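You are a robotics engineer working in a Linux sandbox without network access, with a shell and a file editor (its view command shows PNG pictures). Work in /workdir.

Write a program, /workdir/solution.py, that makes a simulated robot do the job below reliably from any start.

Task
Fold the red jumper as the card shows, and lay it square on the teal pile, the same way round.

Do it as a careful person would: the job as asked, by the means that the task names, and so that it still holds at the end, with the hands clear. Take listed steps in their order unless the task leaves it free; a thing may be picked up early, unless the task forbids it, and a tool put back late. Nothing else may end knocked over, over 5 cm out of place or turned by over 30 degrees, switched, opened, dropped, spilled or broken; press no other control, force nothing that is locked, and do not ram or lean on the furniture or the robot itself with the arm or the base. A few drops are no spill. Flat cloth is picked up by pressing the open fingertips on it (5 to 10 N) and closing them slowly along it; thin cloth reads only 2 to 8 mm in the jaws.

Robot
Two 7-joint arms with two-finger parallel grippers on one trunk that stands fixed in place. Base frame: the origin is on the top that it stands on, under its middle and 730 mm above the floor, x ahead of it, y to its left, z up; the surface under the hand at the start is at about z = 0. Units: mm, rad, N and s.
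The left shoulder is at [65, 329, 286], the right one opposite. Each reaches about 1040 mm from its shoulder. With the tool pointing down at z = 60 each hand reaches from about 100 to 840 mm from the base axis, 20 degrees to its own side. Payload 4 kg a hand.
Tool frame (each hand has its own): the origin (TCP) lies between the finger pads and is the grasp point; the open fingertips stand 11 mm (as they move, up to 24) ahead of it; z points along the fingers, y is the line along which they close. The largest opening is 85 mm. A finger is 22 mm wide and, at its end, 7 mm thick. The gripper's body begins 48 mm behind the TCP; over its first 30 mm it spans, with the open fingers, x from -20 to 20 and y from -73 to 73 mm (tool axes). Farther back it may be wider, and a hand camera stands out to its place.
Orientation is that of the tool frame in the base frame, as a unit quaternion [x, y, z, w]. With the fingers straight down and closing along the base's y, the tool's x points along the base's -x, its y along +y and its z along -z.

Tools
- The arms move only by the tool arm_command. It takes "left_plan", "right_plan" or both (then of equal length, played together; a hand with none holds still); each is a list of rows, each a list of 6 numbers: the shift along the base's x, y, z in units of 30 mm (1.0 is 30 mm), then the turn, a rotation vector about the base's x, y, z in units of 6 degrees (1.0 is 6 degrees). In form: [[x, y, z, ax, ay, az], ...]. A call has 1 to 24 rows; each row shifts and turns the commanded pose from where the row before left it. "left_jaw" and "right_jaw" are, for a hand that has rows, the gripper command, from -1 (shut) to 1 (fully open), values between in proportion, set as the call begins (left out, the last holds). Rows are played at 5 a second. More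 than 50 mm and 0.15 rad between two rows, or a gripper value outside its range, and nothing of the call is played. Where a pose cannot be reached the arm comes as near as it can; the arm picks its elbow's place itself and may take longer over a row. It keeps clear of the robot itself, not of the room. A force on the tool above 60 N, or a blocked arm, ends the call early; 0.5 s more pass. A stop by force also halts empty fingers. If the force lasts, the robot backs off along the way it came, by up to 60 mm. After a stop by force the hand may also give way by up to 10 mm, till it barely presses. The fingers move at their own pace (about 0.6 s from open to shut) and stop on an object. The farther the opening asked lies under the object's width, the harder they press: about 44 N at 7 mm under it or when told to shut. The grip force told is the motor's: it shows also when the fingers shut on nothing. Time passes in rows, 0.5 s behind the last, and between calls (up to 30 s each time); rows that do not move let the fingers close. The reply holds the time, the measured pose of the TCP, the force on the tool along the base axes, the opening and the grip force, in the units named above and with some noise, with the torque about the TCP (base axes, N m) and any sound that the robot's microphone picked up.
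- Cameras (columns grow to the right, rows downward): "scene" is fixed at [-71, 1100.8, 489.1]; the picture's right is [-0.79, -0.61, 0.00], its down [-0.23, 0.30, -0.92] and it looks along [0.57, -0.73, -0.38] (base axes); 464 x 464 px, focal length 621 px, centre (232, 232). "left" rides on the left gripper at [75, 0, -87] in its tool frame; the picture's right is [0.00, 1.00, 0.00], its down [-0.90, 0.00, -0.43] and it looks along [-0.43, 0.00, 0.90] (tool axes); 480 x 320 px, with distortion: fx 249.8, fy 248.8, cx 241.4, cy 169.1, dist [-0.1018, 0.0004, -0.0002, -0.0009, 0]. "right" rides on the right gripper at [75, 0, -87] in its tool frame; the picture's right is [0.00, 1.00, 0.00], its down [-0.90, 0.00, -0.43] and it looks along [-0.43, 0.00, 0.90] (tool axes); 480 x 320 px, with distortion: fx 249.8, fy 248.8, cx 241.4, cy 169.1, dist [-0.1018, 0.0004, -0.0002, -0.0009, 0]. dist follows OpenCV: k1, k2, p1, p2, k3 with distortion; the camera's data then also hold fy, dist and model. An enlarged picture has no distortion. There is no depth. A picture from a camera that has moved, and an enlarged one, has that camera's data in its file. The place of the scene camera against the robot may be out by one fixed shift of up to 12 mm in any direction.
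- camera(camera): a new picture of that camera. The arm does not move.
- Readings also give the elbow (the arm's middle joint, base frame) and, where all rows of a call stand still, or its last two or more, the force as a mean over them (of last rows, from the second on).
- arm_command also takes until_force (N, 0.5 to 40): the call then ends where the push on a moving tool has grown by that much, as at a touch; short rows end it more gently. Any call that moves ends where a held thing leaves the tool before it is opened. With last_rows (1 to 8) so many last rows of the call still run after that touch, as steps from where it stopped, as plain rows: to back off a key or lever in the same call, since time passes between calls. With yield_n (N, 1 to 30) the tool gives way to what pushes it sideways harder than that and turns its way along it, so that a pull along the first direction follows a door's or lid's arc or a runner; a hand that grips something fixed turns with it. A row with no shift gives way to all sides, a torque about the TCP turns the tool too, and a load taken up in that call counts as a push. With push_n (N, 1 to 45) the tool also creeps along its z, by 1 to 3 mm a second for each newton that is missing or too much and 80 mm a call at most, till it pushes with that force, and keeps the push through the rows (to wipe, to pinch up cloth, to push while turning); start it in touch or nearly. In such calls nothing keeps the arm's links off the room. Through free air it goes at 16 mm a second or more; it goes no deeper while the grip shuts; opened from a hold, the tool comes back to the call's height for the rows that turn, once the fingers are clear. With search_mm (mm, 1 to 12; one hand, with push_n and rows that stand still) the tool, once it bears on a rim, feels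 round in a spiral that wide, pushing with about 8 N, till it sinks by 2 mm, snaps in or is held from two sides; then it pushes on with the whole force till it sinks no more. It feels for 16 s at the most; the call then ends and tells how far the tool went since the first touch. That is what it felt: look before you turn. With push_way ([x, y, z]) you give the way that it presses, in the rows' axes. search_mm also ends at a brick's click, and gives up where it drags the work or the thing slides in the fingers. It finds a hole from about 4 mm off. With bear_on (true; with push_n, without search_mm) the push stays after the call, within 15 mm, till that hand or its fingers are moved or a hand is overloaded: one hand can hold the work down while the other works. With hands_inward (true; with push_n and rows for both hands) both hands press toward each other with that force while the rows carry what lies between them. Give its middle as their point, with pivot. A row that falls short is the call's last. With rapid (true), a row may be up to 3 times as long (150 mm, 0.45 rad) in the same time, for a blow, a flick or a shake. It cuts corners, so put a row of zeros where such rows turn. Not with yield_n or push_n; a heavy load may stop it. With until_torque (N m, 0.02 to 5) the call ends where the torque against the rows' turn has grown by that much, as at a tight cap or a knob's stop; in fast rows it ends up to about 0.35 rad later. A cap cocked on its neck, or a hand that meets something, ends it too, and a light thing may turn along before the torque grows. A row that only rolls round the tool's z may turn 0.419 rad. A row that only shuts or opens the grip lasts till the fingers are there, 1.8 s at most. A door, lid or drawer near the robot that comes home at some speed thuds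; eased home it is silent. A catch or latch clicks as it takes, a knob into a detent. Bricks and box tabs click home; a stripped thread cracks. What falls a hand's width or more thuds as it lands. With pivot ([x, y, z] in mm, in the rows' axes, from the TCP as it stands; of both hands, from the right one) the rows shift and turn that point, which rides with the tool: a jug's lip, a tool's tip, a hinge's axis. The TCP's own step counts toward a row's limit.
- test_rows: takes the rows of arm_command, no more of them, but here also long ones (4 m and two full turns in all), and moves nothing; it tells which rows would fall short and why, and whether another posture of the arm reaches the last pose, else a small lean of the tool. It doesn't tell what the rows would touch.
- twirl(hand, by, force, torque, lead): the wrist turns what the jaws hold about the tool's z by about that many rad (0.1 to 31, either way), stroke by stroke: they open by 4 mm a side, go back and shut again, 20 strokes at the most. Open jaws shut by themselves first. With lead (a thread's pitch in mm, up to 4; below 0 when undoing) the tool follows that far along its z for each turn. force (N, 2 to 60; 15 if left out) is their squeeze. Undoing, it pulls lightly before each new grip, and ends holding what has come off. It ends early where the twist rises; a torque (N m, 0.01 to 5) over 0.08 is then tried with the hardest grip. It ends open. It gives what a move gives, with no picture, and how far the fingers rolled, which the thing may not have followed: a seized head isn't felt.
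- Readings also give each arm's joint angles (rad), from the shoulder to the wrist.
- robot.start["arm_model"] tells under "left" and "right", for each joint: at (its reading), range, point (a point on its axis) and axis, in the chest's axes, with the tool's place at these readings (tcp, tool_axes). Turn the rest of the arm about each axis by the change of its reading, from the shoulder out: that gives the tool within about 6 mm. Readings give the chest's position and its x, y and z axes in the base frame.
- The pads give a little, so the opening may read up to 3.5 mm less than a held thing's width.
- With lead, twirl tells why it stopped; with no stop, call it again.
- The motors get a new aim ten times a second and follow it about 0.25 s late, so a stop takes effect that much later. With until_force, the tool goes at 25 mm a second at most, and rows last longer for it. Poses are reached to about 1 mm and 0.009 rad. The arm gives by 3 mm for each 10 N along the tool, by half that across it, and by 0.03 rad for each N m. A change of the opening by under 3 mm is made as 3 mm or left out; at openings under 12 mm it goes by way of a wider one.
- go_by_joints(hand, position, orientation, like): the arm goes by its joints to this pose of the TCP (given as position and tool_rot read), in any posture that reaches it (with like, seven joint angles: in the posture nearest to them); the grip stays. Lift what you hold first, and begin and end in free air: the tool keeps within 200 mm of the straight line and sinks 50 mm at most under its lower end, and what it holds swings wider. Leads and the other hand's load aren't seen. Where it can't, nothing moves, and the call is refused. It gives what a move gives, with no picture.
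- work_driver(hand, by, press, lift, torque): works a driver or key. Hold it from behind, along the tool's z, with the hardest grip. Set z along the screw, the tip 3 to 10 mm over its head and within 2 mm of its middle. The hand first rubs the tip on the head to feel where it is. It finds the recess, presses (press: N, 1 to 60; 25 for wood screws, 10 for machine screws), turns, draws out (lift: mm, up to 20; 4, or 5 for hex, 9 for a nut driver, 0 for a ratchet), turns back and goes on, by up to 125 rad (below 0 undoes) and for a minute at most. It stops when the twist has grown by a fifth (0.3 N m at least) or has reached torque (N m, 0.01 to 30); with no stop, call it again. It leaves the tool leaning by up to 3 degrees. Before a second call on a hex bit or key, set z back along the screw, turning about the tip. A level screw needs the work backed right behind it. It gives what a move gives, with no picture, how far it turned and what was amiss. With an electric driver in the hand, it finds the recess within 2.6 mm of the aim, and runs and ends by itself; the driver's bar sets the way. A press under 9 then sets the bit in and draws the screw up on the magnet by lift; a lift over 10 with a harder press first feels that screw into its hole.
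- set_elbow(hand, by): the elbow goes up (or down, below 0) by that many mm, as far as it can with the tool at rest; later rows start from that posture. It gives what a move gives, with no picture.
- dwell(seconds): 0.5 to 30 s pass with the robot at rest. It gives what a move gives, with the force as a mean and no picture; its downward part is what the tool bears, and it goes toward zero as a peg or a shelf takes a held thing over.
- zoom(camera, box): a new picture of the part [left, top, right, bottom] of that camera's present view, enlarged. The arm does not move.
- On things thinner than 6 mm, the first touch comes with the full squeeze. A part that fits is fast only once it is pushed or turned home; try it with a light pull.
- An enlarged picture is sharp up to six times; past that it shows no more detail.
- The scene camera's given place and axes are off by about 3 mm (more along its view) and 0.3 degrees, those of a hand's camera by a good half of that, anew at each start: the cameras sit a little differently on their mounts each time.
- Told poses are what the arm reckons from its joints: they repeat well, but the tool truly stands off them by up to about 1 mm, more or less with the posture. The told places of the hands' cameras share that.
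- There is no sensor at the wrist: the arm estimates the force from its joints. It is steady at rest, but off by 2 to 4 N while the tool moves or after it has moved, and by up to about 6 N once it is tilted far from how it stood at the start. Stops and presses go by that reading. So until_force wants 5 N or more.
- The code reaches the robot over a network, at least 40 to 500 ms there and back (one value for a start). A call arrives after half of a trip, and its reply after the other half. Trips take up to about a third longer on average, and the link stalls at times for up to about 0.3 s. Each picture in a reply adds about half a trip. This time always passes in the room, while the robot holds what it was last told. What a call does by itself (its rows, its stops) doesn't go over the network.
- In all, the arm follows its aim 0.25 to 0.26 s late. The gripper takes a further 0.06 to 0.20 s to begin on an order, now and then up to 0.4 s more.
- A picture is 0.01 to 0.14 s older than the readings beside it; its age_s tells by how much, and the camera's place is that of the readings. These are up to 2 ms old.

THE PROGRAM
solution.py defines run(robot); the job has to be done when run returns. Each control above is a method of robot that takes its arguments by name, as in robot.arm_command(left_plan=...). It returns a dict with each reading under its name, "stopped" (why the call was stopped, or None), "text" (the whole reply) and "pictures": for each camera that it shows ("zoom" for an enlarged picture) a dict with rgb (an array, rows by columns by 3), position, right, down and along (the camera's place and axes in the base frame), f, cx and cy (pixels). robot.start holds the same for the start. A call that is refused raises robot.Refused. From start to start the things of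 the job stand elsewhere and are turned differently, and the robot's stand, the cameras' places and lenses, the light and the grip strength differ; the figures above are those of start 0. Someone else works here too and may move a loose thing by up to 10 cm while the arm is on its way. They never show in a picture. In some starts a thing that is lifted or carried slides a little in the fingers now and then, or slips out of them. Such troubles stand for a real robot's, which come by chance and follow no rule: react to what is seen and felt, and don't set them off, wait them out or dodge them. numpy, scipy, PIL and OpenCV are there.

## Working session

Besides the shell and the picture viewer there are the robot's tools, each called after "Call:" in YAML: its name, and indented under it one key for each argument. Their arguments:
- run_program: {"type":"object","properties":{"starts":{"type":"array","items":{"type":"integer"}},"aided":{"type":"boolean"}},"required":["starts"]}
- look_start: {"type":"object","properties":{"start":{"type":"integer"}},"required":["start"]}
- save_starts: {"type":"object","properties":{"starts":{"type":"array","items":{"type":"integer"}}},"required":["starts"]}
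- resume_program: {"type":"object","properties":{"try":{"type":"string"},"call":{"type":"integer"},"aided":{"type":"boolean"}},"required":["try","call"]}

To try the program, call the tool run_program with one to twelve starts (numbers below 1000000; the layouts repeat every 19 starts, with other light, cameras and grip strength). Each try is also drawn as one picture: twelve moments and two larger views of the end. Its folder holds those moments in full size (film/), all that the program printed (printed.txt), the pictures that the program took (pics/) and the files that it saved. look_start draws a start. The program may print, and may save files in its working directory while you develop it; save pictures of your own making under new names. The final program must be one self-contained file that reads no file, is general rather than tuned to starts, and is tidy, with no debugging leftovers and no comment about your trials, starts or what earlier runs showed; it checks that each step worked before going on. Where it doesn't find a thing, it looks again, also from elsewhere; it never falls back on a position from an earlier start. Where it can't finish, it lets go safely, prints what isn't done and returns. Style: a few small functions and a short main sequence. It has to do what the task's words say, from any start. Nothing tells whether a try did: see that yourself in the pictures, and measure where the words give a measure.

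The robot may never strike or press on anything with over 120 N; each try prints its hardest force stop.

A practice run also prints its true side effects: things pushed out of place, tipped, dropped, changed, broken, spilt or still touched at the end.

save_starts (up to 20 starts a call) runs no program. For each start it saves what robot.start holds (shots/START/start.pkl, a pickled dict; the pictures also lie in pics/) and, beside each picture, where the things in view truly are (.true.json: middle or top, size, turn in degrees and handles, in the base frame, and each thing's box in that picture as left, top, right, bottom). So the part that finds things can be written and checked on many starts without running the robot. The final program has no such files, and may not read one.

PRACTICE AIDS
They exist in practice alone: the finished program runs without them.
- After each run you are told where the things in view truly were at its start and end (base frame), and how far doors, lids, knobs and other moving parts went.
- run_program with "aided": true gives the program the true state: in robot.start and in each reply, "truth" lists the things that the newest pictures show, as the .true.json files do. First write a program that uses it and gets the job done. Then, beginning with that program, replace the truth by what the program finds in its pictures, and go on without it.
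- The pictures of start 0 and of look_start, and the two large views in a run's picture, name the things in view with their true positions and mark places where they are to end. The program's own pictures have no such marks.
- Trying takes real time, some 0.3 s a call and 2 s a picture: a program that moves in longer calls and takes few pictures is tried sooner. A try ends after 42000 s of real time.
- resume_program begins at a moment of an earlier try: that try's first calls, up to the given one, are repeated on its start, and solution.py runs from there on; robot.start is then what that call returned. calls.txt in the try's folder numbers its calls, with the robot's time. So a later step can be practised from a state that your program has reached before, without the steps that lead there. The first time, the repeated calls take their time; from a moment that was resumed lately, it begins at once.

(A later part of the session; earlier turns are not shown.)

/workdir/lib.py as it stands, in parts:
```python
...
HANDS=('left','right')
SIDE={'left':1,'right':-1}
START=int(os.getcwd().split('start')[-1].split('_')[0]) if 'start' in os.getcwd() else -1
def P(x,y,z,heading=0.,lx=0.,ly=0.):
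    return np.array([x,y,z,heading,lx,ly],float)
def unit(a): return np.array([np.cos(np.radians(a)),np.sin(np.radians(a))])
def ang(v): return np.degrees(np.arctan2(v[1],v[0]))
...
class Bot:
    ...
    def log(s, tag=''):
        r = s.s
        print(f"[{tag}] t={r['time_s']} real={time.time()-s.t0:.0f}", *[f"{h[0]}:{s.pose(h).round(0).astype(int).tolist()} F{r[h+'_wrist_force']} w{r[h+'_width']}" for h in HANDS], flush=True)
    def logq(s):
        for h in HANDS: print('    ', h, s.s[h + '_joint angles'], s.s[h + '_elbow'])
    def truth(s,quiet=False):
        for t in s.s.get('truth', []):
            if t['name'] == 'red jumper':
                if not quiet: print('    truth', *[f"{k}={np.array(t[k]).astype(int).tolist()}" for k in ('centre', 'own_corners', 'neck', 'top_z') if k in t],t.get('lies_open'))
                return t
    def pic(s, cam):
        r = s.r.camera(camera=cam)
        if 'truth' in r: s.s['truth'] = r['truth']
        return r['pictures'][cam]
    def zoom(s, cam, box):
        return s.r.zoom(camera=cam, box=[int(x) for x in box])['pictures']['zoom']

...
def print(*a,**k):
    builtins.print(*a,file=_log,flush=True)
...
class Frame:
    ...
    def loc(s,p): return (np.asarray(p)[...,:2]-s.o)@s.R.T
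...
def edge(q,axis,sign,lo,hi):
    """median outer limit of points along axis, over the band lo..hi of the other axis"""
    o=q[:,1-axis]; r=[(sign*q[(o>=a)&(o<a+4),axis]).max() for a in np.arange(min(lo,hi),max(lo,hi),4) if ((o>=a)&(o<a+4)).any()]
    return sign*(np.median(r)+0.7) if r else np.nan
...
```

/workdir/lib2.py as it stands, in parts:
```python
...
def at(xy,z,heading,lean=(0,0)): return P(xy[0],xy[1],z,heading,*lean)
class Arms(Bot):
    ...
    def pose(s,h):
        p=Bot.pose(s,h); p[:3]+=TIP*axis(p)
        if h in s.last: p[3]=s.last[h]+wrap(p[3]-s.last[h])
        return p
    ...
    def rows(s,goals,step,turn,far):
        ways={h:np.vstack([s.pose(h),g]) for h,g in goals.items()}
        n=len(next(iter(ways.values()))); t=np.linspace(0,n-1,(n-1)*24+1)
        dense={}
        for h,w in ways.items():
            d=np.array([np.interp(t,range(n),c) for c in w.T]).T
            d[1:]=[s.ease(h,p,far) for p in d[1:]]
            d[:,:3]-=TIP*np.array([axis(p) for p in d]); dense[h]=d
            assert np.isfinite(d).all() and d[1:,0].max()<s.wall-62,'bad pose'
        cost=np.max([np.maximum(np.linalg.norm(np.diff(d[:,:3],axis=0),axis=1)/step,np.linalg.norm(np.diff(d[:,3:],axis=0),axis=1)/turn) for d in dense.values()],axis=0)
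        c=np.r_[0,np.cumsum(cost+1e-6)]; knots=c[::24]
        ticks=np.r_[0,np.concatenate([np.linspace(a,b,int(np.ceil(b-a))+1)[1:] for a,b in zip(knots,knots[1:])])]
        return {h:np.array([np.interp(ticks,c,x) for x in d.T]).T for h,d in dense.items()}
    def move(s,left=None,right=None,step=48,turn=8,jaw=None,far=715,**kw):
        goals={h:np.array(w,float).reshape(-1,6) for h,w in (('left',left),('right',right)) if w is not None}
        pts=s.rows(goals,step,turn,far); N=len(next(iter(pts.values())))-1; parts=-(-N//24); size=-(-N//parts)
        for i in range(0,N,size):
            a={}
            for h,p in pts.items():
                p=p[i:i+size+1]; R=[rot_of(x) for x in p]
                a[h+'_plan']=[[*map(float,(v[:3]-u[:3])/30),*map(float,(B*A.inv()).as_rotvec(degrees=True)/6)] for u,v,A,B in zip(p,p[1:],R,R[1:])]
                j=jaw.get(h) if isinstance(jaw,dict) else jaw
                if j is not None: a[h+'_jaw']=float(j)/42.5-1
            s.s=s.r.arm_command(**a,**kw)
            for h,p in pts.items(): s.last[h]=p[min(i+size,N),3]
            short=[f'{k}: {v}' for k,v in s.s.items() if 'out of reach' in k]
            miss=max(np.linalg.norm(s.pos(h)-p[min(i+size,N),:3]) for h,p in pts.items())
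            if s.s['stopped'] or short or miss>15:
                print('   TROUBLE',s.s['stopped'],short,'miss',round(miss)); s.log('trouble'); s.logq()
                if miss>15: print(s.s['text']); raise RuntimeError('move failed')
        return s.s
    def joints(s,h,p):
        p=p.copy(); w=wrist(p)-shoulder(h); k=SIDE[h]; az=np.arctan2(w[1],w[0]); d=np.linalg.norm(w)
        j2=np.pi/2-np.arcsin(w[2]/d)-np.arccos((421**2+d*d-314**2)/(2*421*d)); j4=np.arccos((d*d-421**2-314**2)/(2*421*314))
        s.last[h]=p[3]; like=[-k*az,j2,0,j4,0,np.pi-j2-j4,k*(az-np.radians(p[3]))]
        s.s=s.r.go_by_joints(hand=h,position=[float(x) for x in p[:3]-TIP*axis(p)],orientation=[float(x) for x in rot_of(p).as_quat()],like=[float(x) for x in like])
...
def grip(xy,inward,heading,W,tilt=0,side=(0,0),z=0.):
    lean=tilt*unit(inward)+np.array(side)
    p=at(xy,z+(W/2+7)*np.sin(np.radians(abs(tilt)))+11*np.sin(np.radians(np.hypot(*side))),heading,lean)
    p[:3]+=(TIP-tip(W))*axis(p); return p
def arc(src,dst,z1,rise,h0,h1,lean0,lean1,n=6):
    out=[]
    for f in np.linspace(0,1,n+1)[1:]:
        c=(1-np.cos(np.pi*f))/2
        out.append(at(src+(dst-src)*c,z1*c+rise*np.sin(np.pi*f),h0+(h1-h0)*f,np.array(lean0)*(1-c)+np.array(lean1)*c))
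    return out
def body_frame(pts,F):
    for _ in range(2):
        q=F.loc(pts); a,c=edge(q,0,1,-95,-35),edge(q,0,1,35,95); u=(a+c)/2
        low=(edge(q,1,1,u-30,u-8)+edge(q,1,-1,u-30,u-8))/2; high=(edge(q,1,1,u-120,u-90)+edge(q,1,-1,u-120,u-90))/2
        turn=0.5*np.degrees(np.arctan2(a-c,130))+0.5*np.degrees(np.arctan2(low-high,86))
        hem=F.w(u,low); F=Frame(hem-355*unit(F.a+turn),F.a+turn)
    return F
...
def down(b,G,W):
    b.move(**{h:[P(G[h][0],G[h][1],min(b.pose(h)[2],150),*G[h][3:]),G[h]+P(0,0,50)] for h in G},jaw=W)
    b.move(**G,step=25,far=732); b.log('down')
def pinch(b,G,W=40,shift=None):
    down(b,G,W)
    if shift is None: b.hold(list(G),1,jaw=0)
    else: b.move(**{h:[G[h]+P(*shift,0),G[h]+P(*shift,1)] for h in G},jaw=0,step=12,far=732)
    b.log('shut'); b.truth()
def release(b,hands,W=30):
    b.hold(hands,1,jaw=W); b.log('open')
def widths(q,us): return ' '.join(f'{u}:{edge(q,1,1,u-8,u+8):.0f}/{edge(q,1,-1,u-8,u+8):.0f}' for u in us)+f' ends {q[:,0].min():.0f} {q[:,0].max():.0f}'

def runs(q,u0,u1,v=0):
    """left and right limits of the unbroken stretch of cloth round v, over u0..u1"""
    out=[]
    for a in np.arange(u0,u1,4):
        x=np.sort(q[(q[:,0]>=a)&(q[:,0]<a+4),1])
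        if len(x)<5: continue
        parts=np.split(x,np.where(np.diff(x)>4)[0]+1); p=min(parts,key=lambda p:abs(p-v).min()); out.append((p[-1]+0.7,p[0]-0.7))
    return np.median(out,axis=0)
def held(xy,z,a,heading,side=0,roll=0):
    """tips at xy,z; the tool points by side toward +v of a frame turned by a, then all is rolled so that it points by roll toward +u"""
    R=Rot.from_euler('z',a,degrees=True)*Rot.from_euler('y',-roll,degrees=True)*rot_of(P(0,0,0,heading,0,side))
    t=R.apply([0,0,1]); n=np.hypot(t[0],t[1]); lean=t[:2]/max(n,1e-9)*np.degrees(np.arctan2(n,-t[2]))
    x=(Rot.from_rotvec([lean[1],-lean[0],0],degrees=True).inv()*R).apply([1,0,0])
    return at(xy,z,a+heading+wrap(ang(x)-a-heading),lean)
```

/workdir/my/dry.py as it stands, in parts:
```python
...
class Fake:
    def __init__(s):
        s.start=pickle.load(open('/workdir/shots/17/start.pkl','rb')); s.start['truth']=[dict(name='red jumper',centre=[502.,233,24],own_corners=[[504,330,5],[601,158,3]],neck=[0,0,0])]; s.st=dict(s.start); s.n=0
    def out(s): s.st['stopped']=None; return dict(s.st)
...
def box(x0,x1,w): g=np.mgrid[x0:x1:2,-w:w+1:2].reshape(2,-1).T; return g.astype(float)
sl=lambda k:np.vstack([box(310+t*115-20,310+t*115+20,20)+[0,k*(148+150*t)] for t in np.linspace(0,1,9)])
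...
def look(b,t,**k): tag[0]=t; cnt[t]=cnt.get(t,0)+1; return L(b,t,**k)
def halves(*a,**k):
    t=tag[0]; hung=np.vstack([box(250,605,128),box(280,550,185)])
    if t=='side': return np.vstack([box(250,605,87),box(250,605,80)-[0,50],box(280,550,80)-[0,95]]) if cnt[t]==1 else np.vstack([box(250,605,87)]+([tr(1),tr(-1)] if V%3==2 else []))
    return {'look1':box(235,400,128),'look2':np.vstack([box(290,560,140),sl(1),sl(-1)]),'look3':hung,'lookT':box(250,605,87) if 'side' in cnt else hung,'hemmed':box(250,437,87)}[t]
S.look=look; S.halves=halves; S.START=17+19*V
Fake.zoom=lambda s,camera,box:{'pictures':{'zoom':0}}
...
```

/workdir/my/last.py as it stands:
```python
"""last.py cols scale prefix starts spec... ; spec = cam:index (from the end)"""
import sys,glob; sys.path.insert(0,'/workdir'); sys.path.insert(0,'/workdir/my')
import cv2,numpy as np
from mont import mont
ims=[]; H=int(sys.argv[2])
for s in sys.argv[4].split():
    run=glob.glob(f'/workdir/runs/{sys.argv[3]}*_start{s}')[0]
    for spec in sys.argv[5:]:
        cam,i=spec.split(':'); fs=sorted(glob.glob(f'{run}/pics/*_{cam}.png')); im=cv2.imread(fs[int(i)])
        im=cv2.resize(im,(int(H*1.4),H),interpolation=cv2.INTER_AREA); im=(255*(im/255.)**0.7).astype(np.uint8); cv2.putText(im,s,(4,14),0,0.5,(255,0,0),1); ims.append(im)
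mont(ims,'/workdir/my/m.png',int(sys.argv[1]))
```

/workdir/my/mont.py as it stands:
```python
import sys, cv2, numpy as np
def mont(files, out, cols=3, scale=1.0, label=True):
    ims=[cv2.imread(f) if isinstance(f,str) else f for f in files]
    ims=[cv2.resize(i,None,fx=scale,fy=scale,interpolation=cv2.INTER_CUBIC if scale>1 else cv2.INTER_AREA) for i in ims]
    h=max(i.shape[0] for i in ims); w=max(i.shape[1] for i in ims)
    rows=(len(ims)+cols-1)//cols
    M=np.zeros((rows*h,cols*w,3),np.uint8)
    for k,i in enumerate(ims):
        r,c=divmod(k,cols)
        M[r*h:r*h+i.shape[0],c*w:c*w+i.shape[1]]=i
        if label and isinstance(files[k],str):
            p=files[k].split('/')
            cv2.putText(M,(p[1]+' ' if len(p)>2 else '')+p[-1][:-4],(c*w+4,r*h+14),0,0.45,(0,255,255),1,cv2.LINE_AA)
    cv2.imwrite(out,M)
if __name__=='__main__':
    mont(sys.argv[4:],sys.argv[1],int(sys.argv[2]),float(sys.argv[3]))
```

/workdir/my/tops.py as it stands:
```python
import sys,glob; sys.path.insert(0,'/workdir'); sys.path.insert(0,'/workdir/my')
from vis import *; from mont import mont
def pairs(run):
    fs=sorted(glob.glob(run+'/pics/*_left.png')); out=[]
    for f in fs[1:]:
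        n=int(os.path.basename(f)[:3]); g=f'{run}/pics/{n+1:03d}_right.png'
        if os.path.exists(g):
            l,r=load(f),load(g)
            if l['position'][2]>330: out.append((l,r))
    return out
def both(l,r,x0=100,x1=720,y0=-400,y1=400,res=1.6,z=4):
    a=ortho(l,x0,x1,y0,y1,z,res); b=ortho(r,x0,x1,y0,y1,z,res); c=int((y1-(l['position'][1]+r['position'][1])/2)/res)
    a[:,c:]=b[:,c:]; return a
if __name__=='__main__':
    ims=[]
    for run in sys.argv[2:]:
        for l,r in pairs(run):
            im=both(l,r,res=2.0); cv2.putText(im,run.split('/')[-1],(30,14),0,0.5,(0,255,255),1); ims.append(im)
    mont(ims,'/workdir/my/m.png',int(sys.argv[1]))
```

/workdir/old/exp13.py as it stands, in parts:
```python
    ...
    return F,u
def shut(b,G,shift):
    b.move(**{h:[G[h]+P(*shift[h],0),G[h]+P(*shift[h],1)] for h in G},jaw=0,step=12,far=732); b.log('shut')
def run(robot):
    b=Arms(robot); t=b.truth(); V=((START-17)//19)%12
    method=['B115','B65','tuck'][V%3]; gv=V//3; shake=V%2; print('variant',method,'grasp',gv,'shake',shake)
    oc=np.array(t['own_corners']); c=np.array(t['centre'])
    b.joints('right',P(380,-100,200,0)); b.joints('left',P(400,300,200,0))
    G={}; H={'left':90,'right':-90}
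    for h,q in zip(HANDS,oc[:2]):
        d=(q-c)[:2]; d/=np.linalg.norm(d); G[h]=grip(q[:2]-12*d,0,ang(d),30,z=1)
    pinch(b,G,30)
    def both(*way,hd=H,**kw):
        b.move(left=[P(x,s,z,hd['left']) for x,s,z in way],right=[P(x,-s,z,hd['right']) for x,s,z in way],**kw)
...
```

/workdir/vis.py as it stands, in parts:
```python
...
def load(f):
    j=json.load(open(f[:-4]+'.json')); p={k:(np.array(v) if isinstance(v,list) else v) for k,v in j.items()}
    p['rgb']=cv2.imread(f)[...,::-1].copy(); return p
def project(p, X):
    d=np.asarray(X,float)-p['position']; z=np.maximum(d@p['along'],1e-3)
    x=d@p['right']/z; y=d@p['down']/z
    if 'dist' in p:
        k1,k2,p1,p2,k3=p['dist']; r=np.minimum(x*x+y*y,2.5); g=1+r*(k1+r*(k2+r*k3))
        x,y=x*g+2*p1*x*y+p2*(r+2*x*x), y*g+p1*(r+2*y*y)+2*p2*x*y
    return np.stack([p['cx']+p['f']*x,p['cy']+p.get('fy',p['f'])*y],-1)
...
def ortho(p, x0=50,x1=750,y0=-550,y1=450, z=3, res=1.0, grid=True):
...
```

View /workdir/my/m.png

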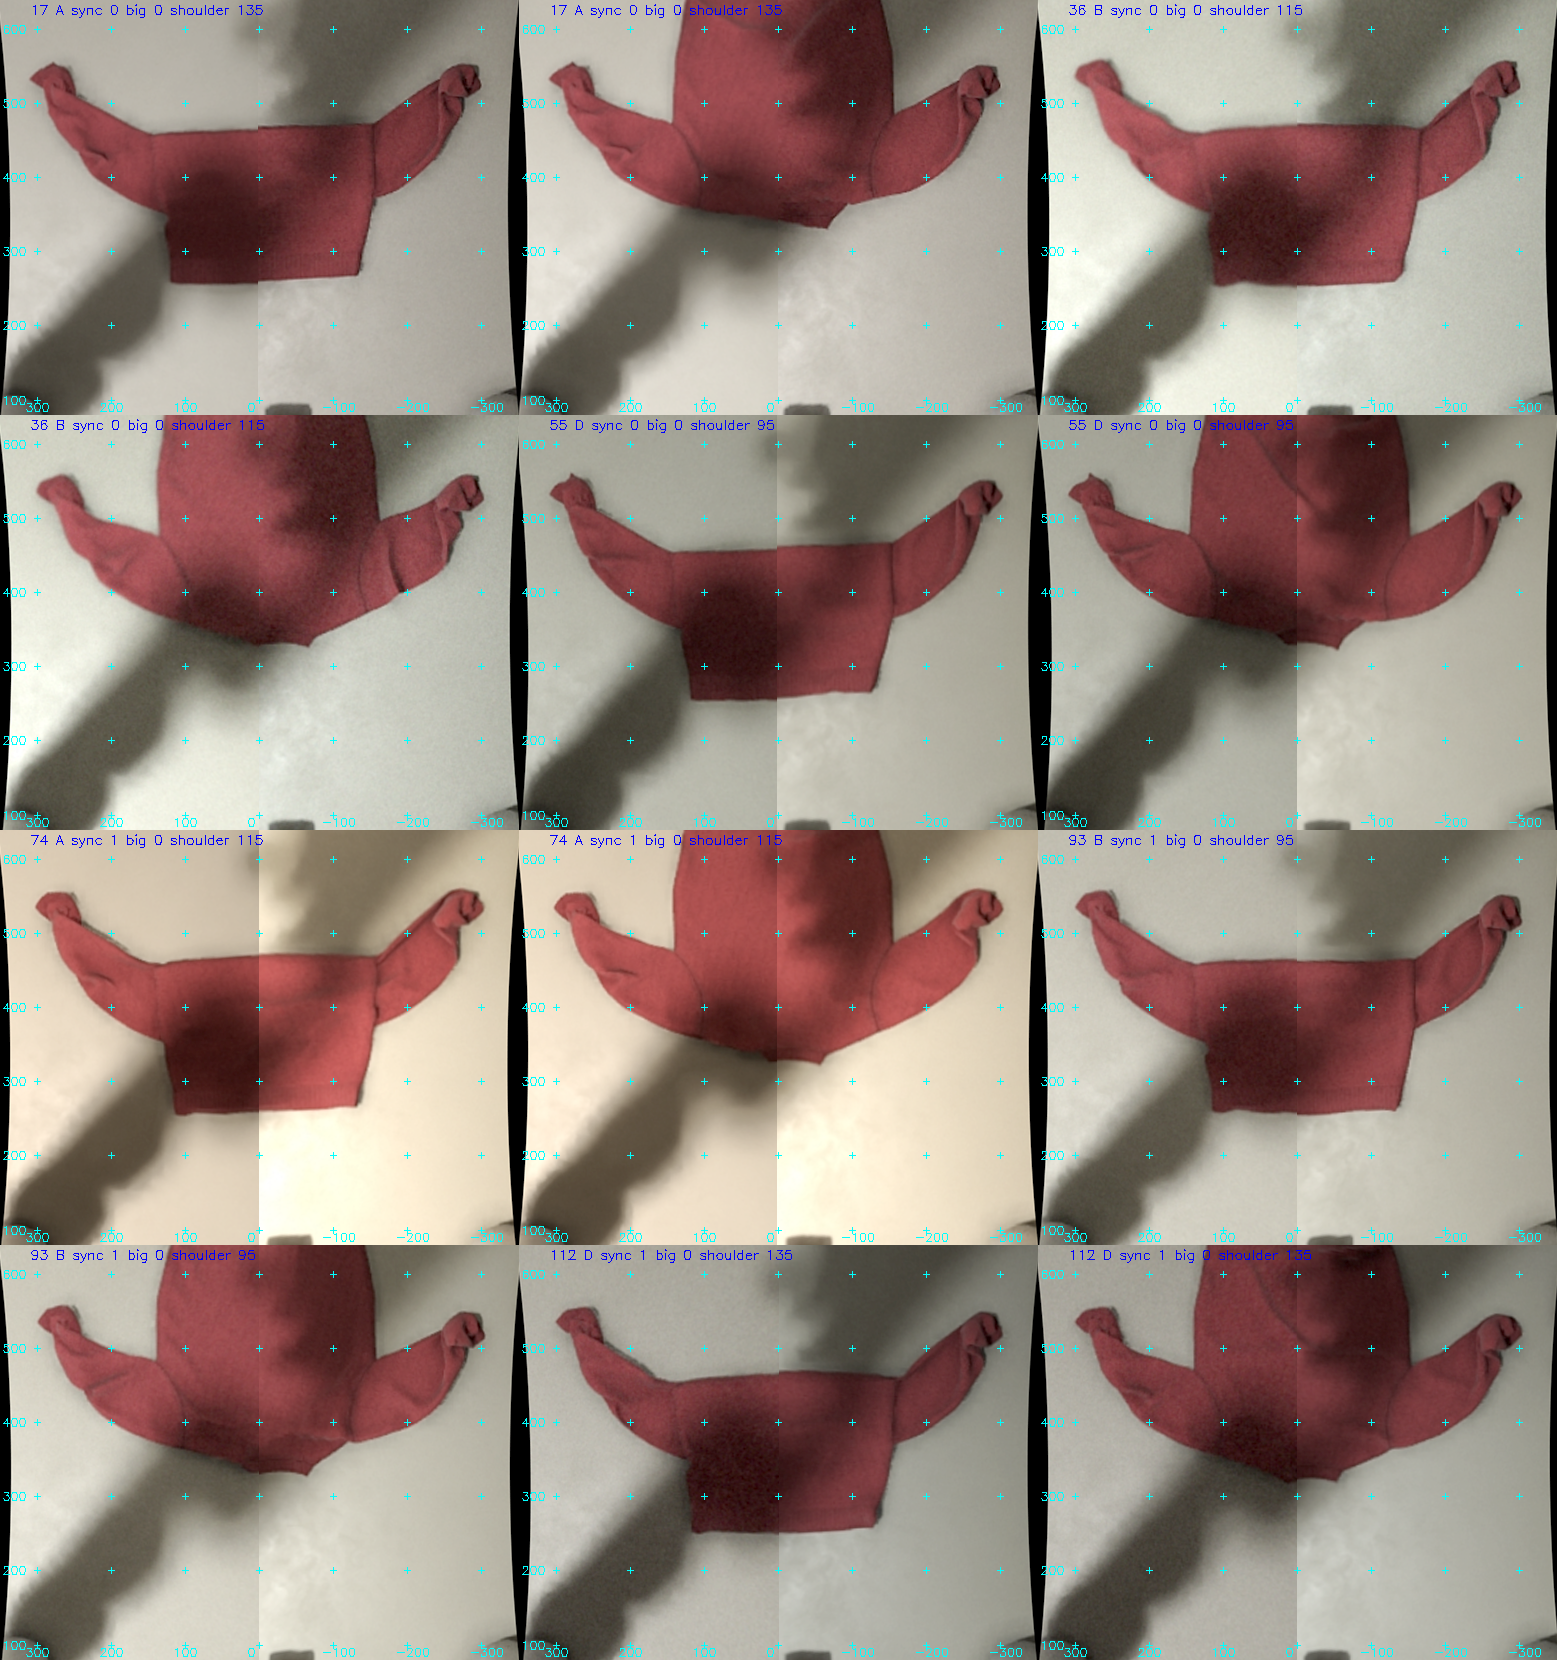

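```bash
cd /workdir && python3 my/last.py 3 380 015 "17 36 55 74 93 169" zoom:-1
```

```text
(no output)
```

View /workdir/my/m.png

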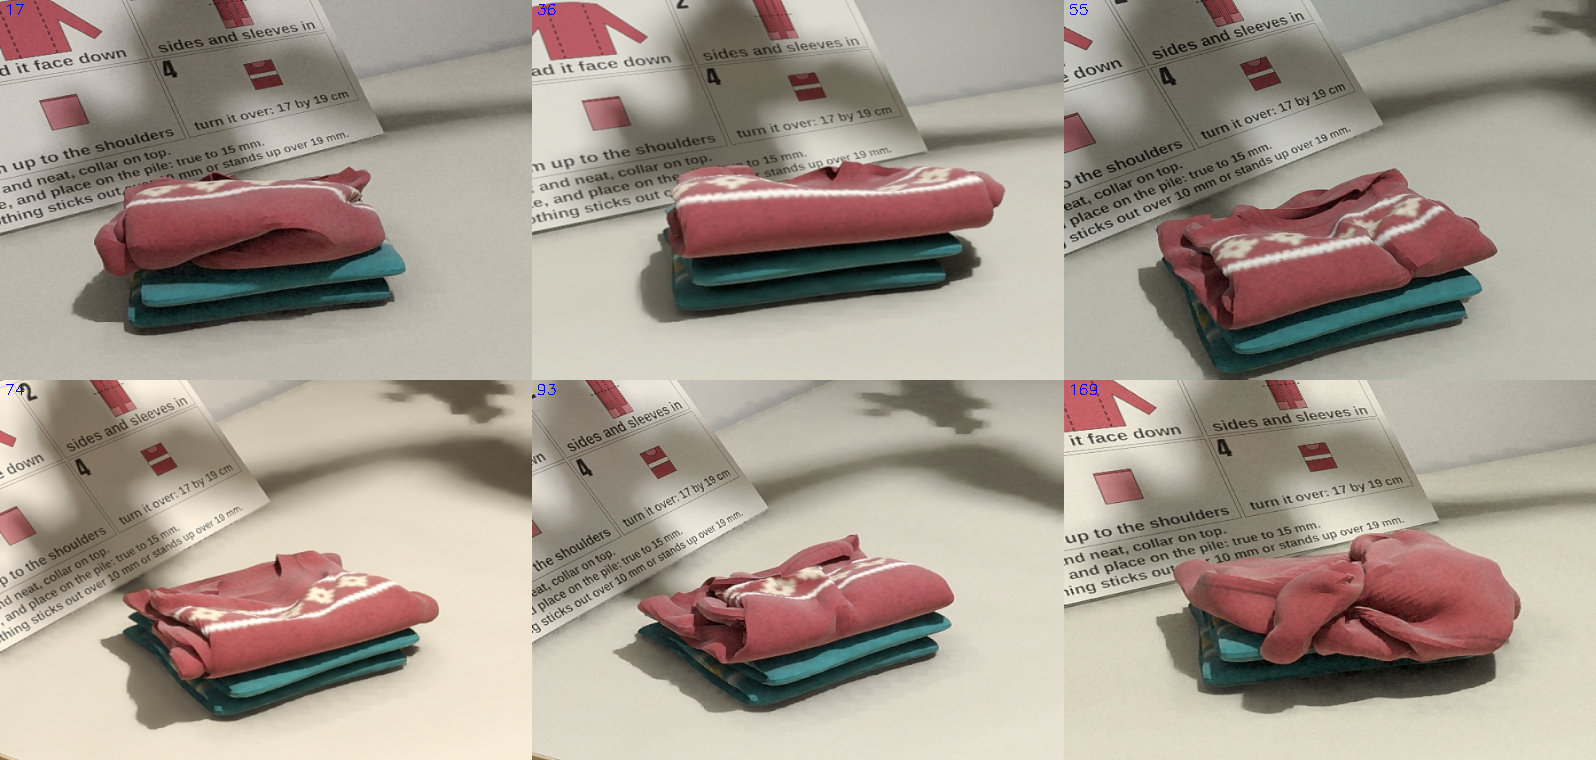

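```bash
cd /workdir && ONLY="17 36 55 74 93 112" BOX="(150,620,-350,350)" RES=1.35 python3 my/stage.py 3 013 look1; sed -n 1,30p old/exp11.py
```

```text
import sys; sys.path.insert(0,'/workdir')
from lib2 import *
def run(robot):
    b=Arms(robot); t=b.truth(); V=((START-17)//19)%12
    tw=[0,1,-1][V%3]; gv=V//3; along=(V+V//3)%3==0; endlean=[35,5][V%2]; print('variant tw',tw,'grasp',gv,'along',int(along),'lean',endlean)
    oc=np.array(t['own_corners']); c=np.array(t['centre'])
    b.joints('right',P(380,-100,200,0)); b.joints('left',P(400,300,200,0))
    G={}; H={}
    for h,q in zip(HANDS,oc[:2]):
        d=(q-c)[:2]; d/=np.linalg.norm(d); k=SIDE[h]; h0=ang(d); H[h]=90*k
        if tw==1: H[h]=-90*k
        if tw==-1: h0-=180*k
        G[h]=grip(q[:2]-12*d,0,h0,30,z=1)
    pinch(b,G,30)
    def both(*way,hd=H,**kw):
        b.move(left=[P(x,s,z,hd['left']) for x,s,z in way],right=[P(x,-s,z,hd['right']) for x,s,z in way],**kw)
    mid={h:(G[h][3]+H[h])/2 for h in HANDS}
    b.move(left=[G['left']+P(-20,0,100),P(400,330,200,mid['left']),P(330,335,330,H['left'])],right=[G['right']+P(-30,-30,100),P(400,-100,200,mid['right']),P(330,-335,330,H['right'])]); b.log('up'); b.logq()
    both((225,335,320),(225,335,276),(255,335,176),(365,320,66),(455,285,16)); b.log('laid'); b.logq()
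    release(b,HANDS,40)
    pts=halves(look(b,'look1',x=340)); mid=np.median(pts[:,1]); pts=pts[abs(pts[:,1]-mid)<180]
    hem={h:pts[np.argmax(pts@[-1,0.6*SIDE[h]])] for h in HANDS}; print('hem',hem)
    G={h:grip(hem[h]+[10,-16*SIDE[h]],0,90*SIDE[h],36,z=1,side=(0,6*SIDE[h])) for h in HANDS}
    pinch(b,G,36)
    s=np.linalg.norm(G['left'][:2]-G['right'][:2])/2; x0=(G['left'][0]+G['right'][0])/2
    both((x0+60,s,96),(x0+200,s,170),(x0+320,s,116),(min(x0+410,660),s,10),hd={'left':90,'right':-90}); b.log('flipped')
    release(b,HANDS,36)
    pts=halves(look(b,'look2')); F=body_frame(pts,Frame((250,0),0)); q=F.loc(pts); print('frame',F.o,F.a,widths(q,(200,260,340)))
    G={}
    for h in HANDS:
```

View /workdir/my/m.png

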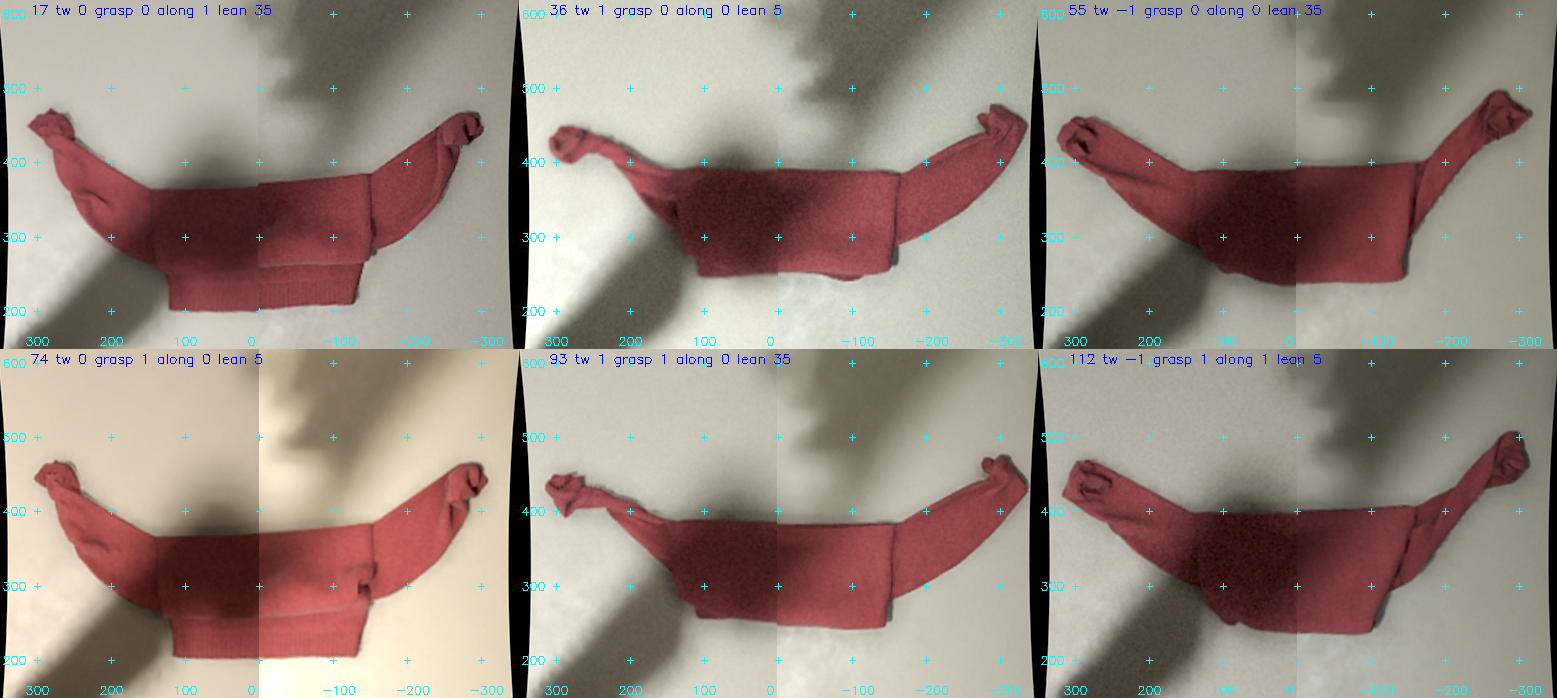

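```bash
cd /workdir && python3 - <<'E'
import sys,json; sys.path.insert(0,'/workdir'); sys.path.insert(0,'/workdir/my')
from vis import *; from mont import mont
ims=[]
for s in (17,0,9,10,2,3):
    t=[t for t in json.load(open(f'shots/{s}/pics/000_scene.true.json'))['things'] if t['name']=='red jumper'][0]; c=t['centre']
    best=min(('left','right'),key=lambda h:abs(load(f'shots/{s}/pics/000_{h}.png')['position'][1]-c[1]))
    p=load(f'shots/{s}/pics/000_{best}.png'); R=150; res=0.6
    im=ortho(p,c[0]-R,c[0]+R,c[1]-R,c[1]+R,z=8,res=res,grid=False); im=(255*(im/255.)**0.65).astype(np.uint8)
    for q,n in zip(t['own_corners']+[t['neck']],('Lc','Rc','Rs','Ls','N')):
        u,v=int((c[1]+R-q[1])/res),int((c[0]+R-q[0])/res); cv2.circle(im,(u,v),3,(0,255,255),1); cv2.putText(im,n,(u+5,v),0,0.4,(255,0,0),1)
    cv2.putText(im,f'{s} {best}',(4,14),0,0.5,(255,0,0),1); ims.append(im)
mont(ims,'my/m.png',3)
E
```

```text
(no output)
```

View /workdir/my/m.png

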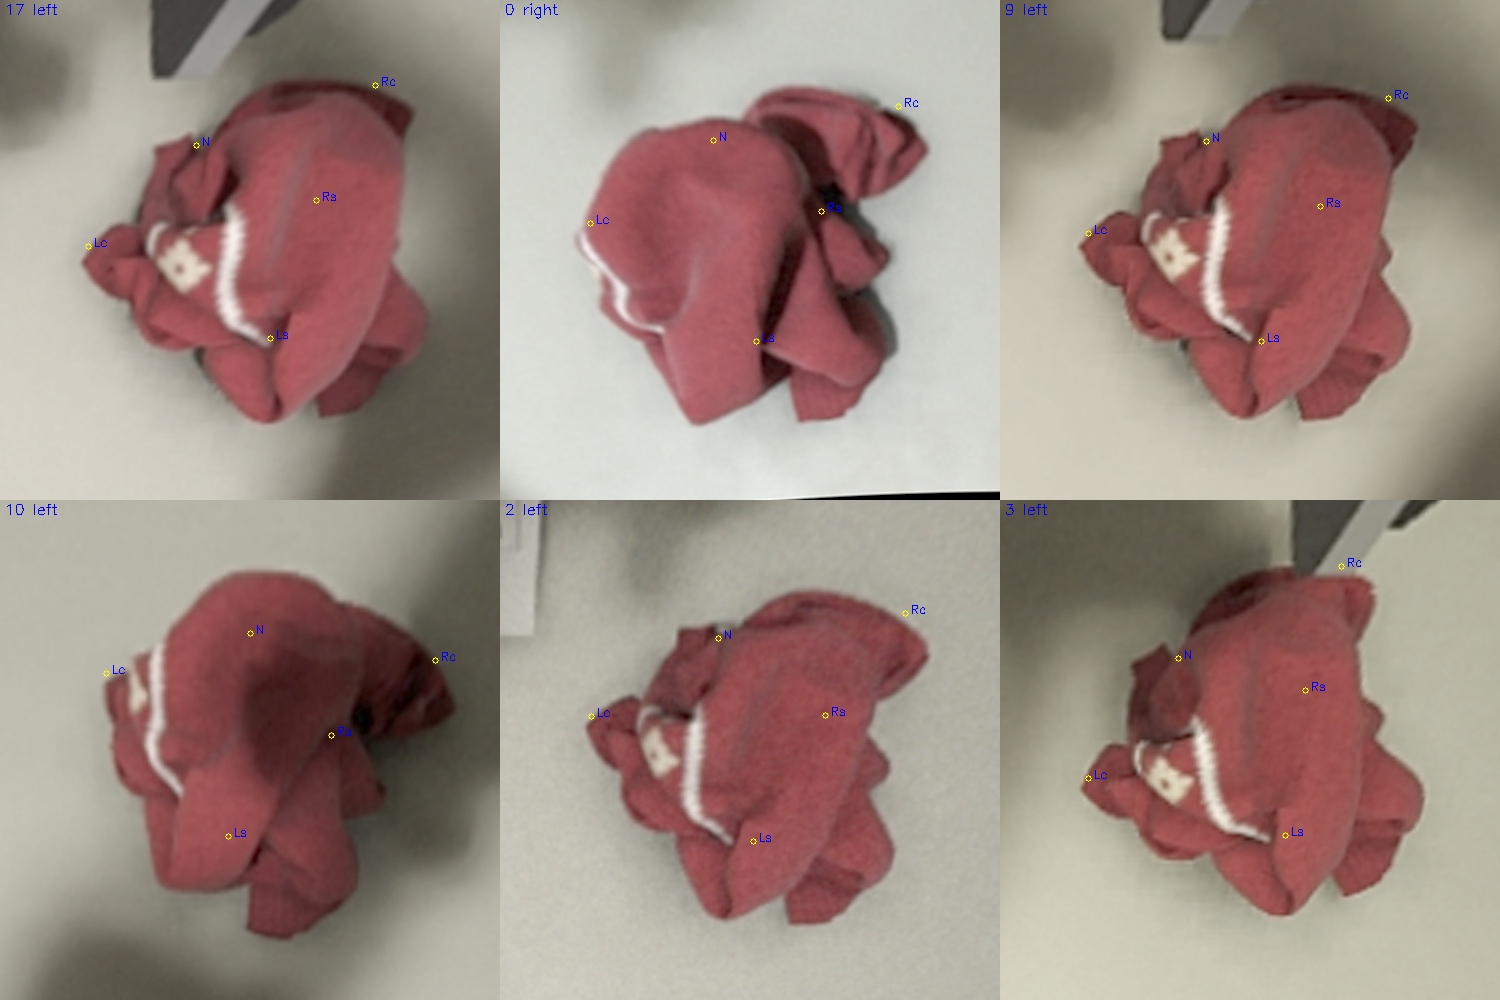

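```bash
cd /workdir
python3 - <<'E'
import re
s=open('/workdir/lib2.py').read()
s=s.replace("if miss>15: print(s.s['text']); raise RuntimeError('move failed')","if miss>40: print(s.s['text']); raise RuntimeError('move failed')")
s=s.replace("assert np.isfinite(d).all() and d[1:,0].max()<s.wall-62,'bad pose'","assert np.isfinite(d).all(),'bad pose'; d[:,0]=np.minimum(d[:,0],s.wall-62)")
s+='''
def shut(b,G,shift):
    b.move(**{h:[G[h]+P(*shift[h],0),G[h]+P(*shift[h],1)] for h in G},jaw=0,step=12,far=732); b.log('shut')
def close_up(b,cam,pic,xyz,half):
    u,v=project(pic,xyz); H,W=pic['rgb'].shape[:2]; hv=half*H/W
    u=np.clip(u,half,W-half); v=np.clip(v,hv,H-hv); return b.zoom(cam,[u-half,v-hv,u+half,v+hv])
def sleeve_end(q,k,root,beyond):
    """middle of the sleeve's end, its direction and its length from root"""
    z=q[k*q[:,1]>beyond]; d=np.linalg.norm(z-root,axis=1); far=z[d>d.max()-45]; e=unit(ang(far.mean(0)-root))
    t=(far-root)@e; L=np.percentile(t,97); tipp=far[t>L-22].mean(0); e=unit(ang(tipp-root))
    return root+L*e,ang(e),L
'''
open('/workdir/lib2.py','w').write(s)
E
cat > solution.py <<'E'
import sys; sys.path.insert(0,'/workdir')
from lib2 import *
def flip_way(F,k,p0,line,target,h0,turn):
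    r=k*p0[1]-line; out=[]
    for du,c,s,f in ((-6,0.86,0.32,0.05),(-10,0.55,0.72,0.25),(-10,0,0.9,0.5),(-6,-0.55,0.72,0.7),(0,-0.86,0.38,0.85)):
        out.append(at(F.w(p0[0]+du,k*(line+c*r)),s*r,h0+turn*f))
    e=unit(F.a+ang(target-[96,k*22]))
    return out+[at(F.w(*target)-8*e,45,h0+turn,-12*e),at(F.w(*target),16,h0+turn,-22*e)]
def run(robot):
    b=Arms(robot); t=b.truth(); V=((START-17)//19)%12
    method=['S4','S6'][V%2]; s0=[285,312][(V//2)%2]; rel=V//4; gv=(V+V//4)%4; print('variant',method,'s',s0,'rel',rel,'carry',gv)
    oc=np.array(t['own_corners']); c=np.array(t['centre'])
    b.joints('right',P(380,-100,200,0)); b.joints('left',P(400,300,200,-60))
    G={}
    for h,q in zip(HANDS,oc[:2]):
        d=(q-c)[:2]; d/=np.linalg.norm(d); G[h]=grip(q[:2]-12*d,0,ang(d)-(180 if h=='left' else 0),30,z=1)
    pinch(b,G,30)
    H={'left':60,'right':120}
    def both(*way,hd=H,**kw):
        b.move(**{h:[P(x,s*SIDE[h],z,hd[h],lx,ly*SIDE[h]) for x,s,z,lx,ly in way] for h in HANDS},**kw)
    b.move(left=[G['left']+P(-20,0,100),P(400,330,200,0),P(330,335,330,90)],right=[G['right']+P(-30,-30,100),P(400,-100,200,40),P(330,-335,330,90)]); b.log('up'); b.logq()
    sag=np.sqrt(190**2-(s0-148)**2); end=[(415+sag+8,s0,14,0,0),(415+sag+8,s0+6,26,-25,-25),(415+sag-10,s0-4,70,0,0)][rel]
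    both((150,s0,sag+225,-18,0),(160,s0,sag+195,-18,0),(260,s0,sag+140,0,0),(405,s0,sag+12,0,0),end); b.log('laid'); b.logq()
    release(b,HANDS,50)
    b.move(**{h:b.pose(h)+P(30,25*SIDE[h],20) for h in HANDS})
    pts=halves(look(b,'look1',x=340)); mid=np.median(pts[:,1]); pts=pts[abs(pts[:,1]-mid)<180]
    hem={h:pts[np.argmax(pts@[-1,0.6*SIDE[h]])] for h in HANDS}; crease=edge(pts,0,1,mid-90,mid+90); print('hem',hem,'crease',crease)
    G={h:grip(hem[h]+[10,-16*SIDE[h]],0,90*SIDE[h],36,z=1) for h in HANDS}
    pinch(b,G,36)
    s=np.linalg.norm(G['left'][:2]-G['right'][:2])/2; x0=(G['left'][0]+G['right'][0])/2; r=np.clip(crease-x0,150,200); x1=min(x0+2*r+25,670)
    both((x0+0.3*r,s,0.5*r,0,0),(x0+r,s,0.87*r,0,0),(x0+1.65*r,s,0.6*r,0,0),(x1,s,10,0,0),hd={'left':90,'right':-90}); b.log('flipped')
    release(b,HANDS,36)
    pics=look(b,'look2',x=420); pts=halves(pics); F=body_frame(pts,Frame((265,0),0)); q=F.loc(pts); print('frame',F.o,F.a,widths(q,(30,55,100,200,260,340)))
    for h,p in zip(HANDS,pics):
        cuff,al,L=sleeve_end(q,SIDE[h],np.array([96,148*SIDE[h]]),165); print('cuff',h,cuff,al,L); close_up(b,h,p,[*F.w(*(cuff-30*unit(al))),8],70)
    end=355; ln=86; a=26; W=36
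    for k in (1,-1):
        own,other=('left','right') if k>0 else ('right','left'); inward=F.a-90*k
        def edge_fold(u,e,z,side=(0,0),n=6):
            g=grip(F.w(u,k*(e-a+W/2)),inward,F.a,W,6,side); r=max(e-a-ln,5)
            return g,arc(F.w(u,k*(e-a)),F.w(u,k*(ln-r)),z,r+10,F.a,F.a,g[4:],-25*unit(inward)+side,n)
        def cuff_flip(root,line,beyond):
            cuff,al,L=sleeve_end(q,k,root,beyond); ca=24; print('cuff',own,cuff,al,L)
            h0=F.a+al-90*k; g=grip(F.w(*(cuff-(ca-W/2)*unit(al))),F.a+al+180,h0,W,6)
            al1=-k*np.degrees(np.arcsin((58+22)/L)); target=np.array([96,k*22])+(L-ca-6)*unit(al1)
            return g,flip_way(F,k,cuff-ca*unit(al),line,target,h0,180*k-al+al1),-unit(F.a+al)*W/2,unit(F.a+al1)
        def let_go(dirs):
            release(b,list(dirs),26)
            b.move(**{h:[b.pose(h)+P(*(22*d),14),b.pose(h)+P(*(30*d),90)] for h,d in dirs.items()})
        e_hem=np.clip(k*runs(q,end-25,end-9)[int(k<0)],115,140); v=unit(inward)
        if method=='S6':
            G={}; way={}
            G[own],way[own]=edge_fold(62,152,18,-4*unit(F.a)); G[other],way[other]=edge_fold(end-17,e_hem,12)
            b.move(**{own:P(G[own][0]+20,G[own][1],170,*G[own][3:]),other:P(520,-k*130,170,F.a)})
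            b.move(**{other:P(G[other][0],G[other][1],100,*G[other][3:])})
            down(b,G,W); shut(b,G,{h:v*W/2 for h in G}); b.move(**way,step=30); b.log('folded'); let_go({h:v for h in HANDS})
            b.move(**{other:P(500,-k*160,170,0),own:P(330,k*140,170,0)})
            q=F.loc(halves(look(b,'side',x=420),z=8)); print('edges',widths(q,(30,55,100,160,220,280,end-15)))
            g,w,sh,d=cuff_flip(np.array([96,22*k]),22,112)
            b.move(**{own:P(450,k*170,170,g[3]),other:P(350,-k*300,250,-90*k)})
            down(b,{own:g},W); shut(b,{own:g},{own:sh}); b.move(**{own:w},step=35); b.log('sleeve'); let_go({own:d})
            b.move(**{own:P(500,k*130,170,45*k)})
        else:
            G={}; way={}
            G[own],way[own],sh,d=cuff_flip(np.array([96,148*k]),ln,165); G[other],w=edge_fold(62,152,18,-4*unit(F.a),5); way[other]=w+w[-1:]*2
            b.move(**{own:P(500,k*280,170,G[own][3]),other:P(340,-k*60,170,F.a)})
            b.move(**{other:P(G[other][0],G[other][1],100,*G[other][3:])})
            down(b,G,W); shut(b,G,{own:sh,other:v*W/2}); b.move(**way,step=35); b.log('folded'); b.logq(); let_go({own:d,other:v})
            g,w=edge_fold(end-17,e_hem,14)
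            b.move(**{other:P(340,-k*200,170,0),own:P(g[0],g[1],110,*g[3:])})
            down(b,{own:g},W); shut(b,{own:g},{own:v*W/2}); b.move(**{own:w},step=30); let_go({own:v})
        q=F.loc(halves(look(b,'lookT',x=420),z=8)); print('edges',widths(q,(30,55,100,160,220,280,end-15)))
    close_up(b,'scene',b.pic('scene'),[*F.w(180,0),10],90)
    a2,land,zs=[(30,12,68),(30,12,78),(38,18,68),(38,18,78)][gv]
    mid0=runs(q,45,65).mean(); mid=runs(q,end-20,end-8).mean(); top=q[abs(q[:,1]-mid0)<60,0].min(); G={}; way={}
    for h in HANDS:
        k=SIDE[h]; v=mid+62*k; end=edge(q,0,1,v-10,v+10); side=-10*k*unit(F.a+90)
        G[h]=grip(F.w(end-a+W/2,v),F.a+180,F.a+90*k,W,6,side); u1=top+land+a
        way[h]=arc(F.w(end-a,v),F.w(u1,mid0+62*k),26,(end-a-u1)*0.43,G[h][3],G[h][3],G[h][4:],22*unit(F.a)+side,8)
    b.move(**{h:P(420,130*SIDE[h],160,90*SIDE[h]) for h in HANDS})
    pinch(b,G,W,shift=unit(F.a+180)*W/2)
    b.move(**way,step=35); b.log('hem')
    release(b,HANDS,28)
    b.move(**{h:b.pose(h)+P(*(-25*unit(F.a)),14) for h in HANDS})
    q=F.loc(halves(look(b,'hemmed',x=380),z=14)); print('package',widths(q,(40,80,120,160)))
    close_up(b,'scene',b.pic('scene'),[*F.w(95,0),10],60)
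    a=a2; W=a+10; s=64; top=q[:,0].min(); end=edge(q,0,1,-40,40); mid=runs(q,top+45,top+70).mean()
    G={}; side={'left':-8,'right':20}; u0={}
    for h in HANDS:
        v=mid+s*SIDE[h]; u0[h]=edge(q,0,-1,v-10,v+10)+a
        G[h]=grip(F.w(u0[h]-W/2,v),F.a,F.a+90,W,3,side[h]*unit(F.a+90),z=-1)
    b.move(left=P(350,150,170,90),right=P(380,-150,170,0,0,10))
    b.move(right=P(G['right'][0],G['right'][1]-30,130,*G['right'][3:]))
    down(b,G,W); shut(b,G,{h:unit(F.a)*(W/2-5) for h in G}); close_up(b,'scene',b.pic('scene'),[*F.w(60,0),20],60)
    u=np.mean(list(u0.values())); L=end-u+5; T=Frame((329,684),-25)
    def carry(way,**kw): b.move(**{h:[held(Frame(o,A).w(0,(s+1)*SIDE[h]),z,A,90,side[h],r) for o,z,A,r in way] for h in HANDS},step=35,turn=6,**kw)
    carry([(F.w(u+du,mid),z,F.a,0) for du,z in ((15,60),(60,125),(95,175),(100,250))]); b.log('lifted'); b.truth()
    t0=-88; t1=L-(end-top)/2+3; print('L',L,'t1',t1)
    carry([((340,350),260,F.a/2+T.a/2,0),(T.w(0,-60),265,T.a,0),(T.w(t0,0),L+85,T.a,0)]); b.log('over'); sc=b.pic('scene'); close_up(b,'scene',sc,[*T.w(-60,0),150],130)
    carry([(T.w(t0+f*(t1-t0),0),zs+2+g*(L+55-zs),T.a,-32*min(1.3*f,1)) for f,g in ((0.03,1),(0.3,0.83),(0.62,0.55),(0.88,0.24),(1,0))]); b.log('placed'); b.truth(); close_up(b,'left',b.pic('left'),[*T.w(t1,40),70],150)
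    release(b,HANDS,32)
    d=unit(T.a); b.move(**{h:[b.pose(h)+P(*((a+14)*d),6),b.pose(h)+P(*((a+18)*d),80)] for h in HANDS},step=20)
    b.move(right=P(380,330,200,70,0,30),left=P(320,740,220,90))
    b.move(left=P(329,650,330,90,0,11),right=P(380,100,200,60,0,20),step=35); b.log('end'); b.pic('left'); b.truth()
    close_up(b,'scene',sc,[329,684,60],110)
E
python3 - <<'E'
s=open('/workdir/my/dry.py').read()
i=s.index('def halves'); j=s.index('S.look=look')
s=s[:i]+'''sl=lambda k,v0:np.vstack([box(361+t*190-20,361+t*190+20,20)+[0,k*(v0+145*t)] for t in np.linspace(0,1,19)])
def halves(*a,**k):
    t=tag[0]; strip=box(265,620,87); half=np.vstack([strip,box(265,620,65)-[0,65],sl(-1,148)])
    if t=='side': return np.vstack([half,sl(1,22)]) if cnt[t]==1 else np.vstack([strip,sl(-1,22)])
    return {'look1':box(215,415,128),'look2':np.vstack([box(265,620,130),sl(1,148),sl(-1,148)]),'lookT':half if cnt.get('lookT')==1 else strip,'hemmed':box(265,450,87)}[t]
'''+s[j:]
open('/workdir/my/dry.py','w').write(s)
E
cp solution.py old/exp14.py; for v in 0 1 6; do echo V$v; python3 my/dry.py $v 2>&1 | grep -E "KIN|WRISTS|rows|Error|error|line " | awk 'NR%3==1' | head -20; done
```

```text
V0
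KIN left [338.  66. 133.] [243. 119. 423.] 312 [ 0.52  0.24 -2.91]
KIN right [274. -71.  42.] [ 263. -170.  335.] 263 [ 1.98  0.25 -2.87]
KIN left [281.  67.  24.] [264. 110. 330.] 303 [-0.62  0.1  -1.77]
KIN right [288. -71.  25.] [ 272. -177.  316.] 263 [2.22 0.32 3.12]
rows 505
V1
KIN left [338.  66. 133.] [243. 119. 423.] 312 [ 0.52  0.24 -2.91]
KIN right [274. -71.  42.] [ 263. -170.  335.] 263 [ 1.98  0.25 -2.87]
KIN left [281.  67.  24.] [264. 110. 330.] 303 [-0.62  0.1  -1.77]
KIN right [288. -71.  25.] [ 272. -177.  316.] 263 [2.22 0.32 3.12]
rows 557
V6
KIN left [343.  66. 131.] [249. 119. 422.] 314 [ 0.51  0.24 -2.89]
KIN right [278. -71.  40.] [ 265. -173.  333.] 263 [ 2.03  0.27 -2.93]
KIN left [287.  67.  22.] [271. 110. 329.] 308 [-0.6   0.1  -1.78]
KIN right [296. -71.  24.] [ 280. -177.  315.] 270 [ 2.16  0.31 -3.12]
rows 505
```

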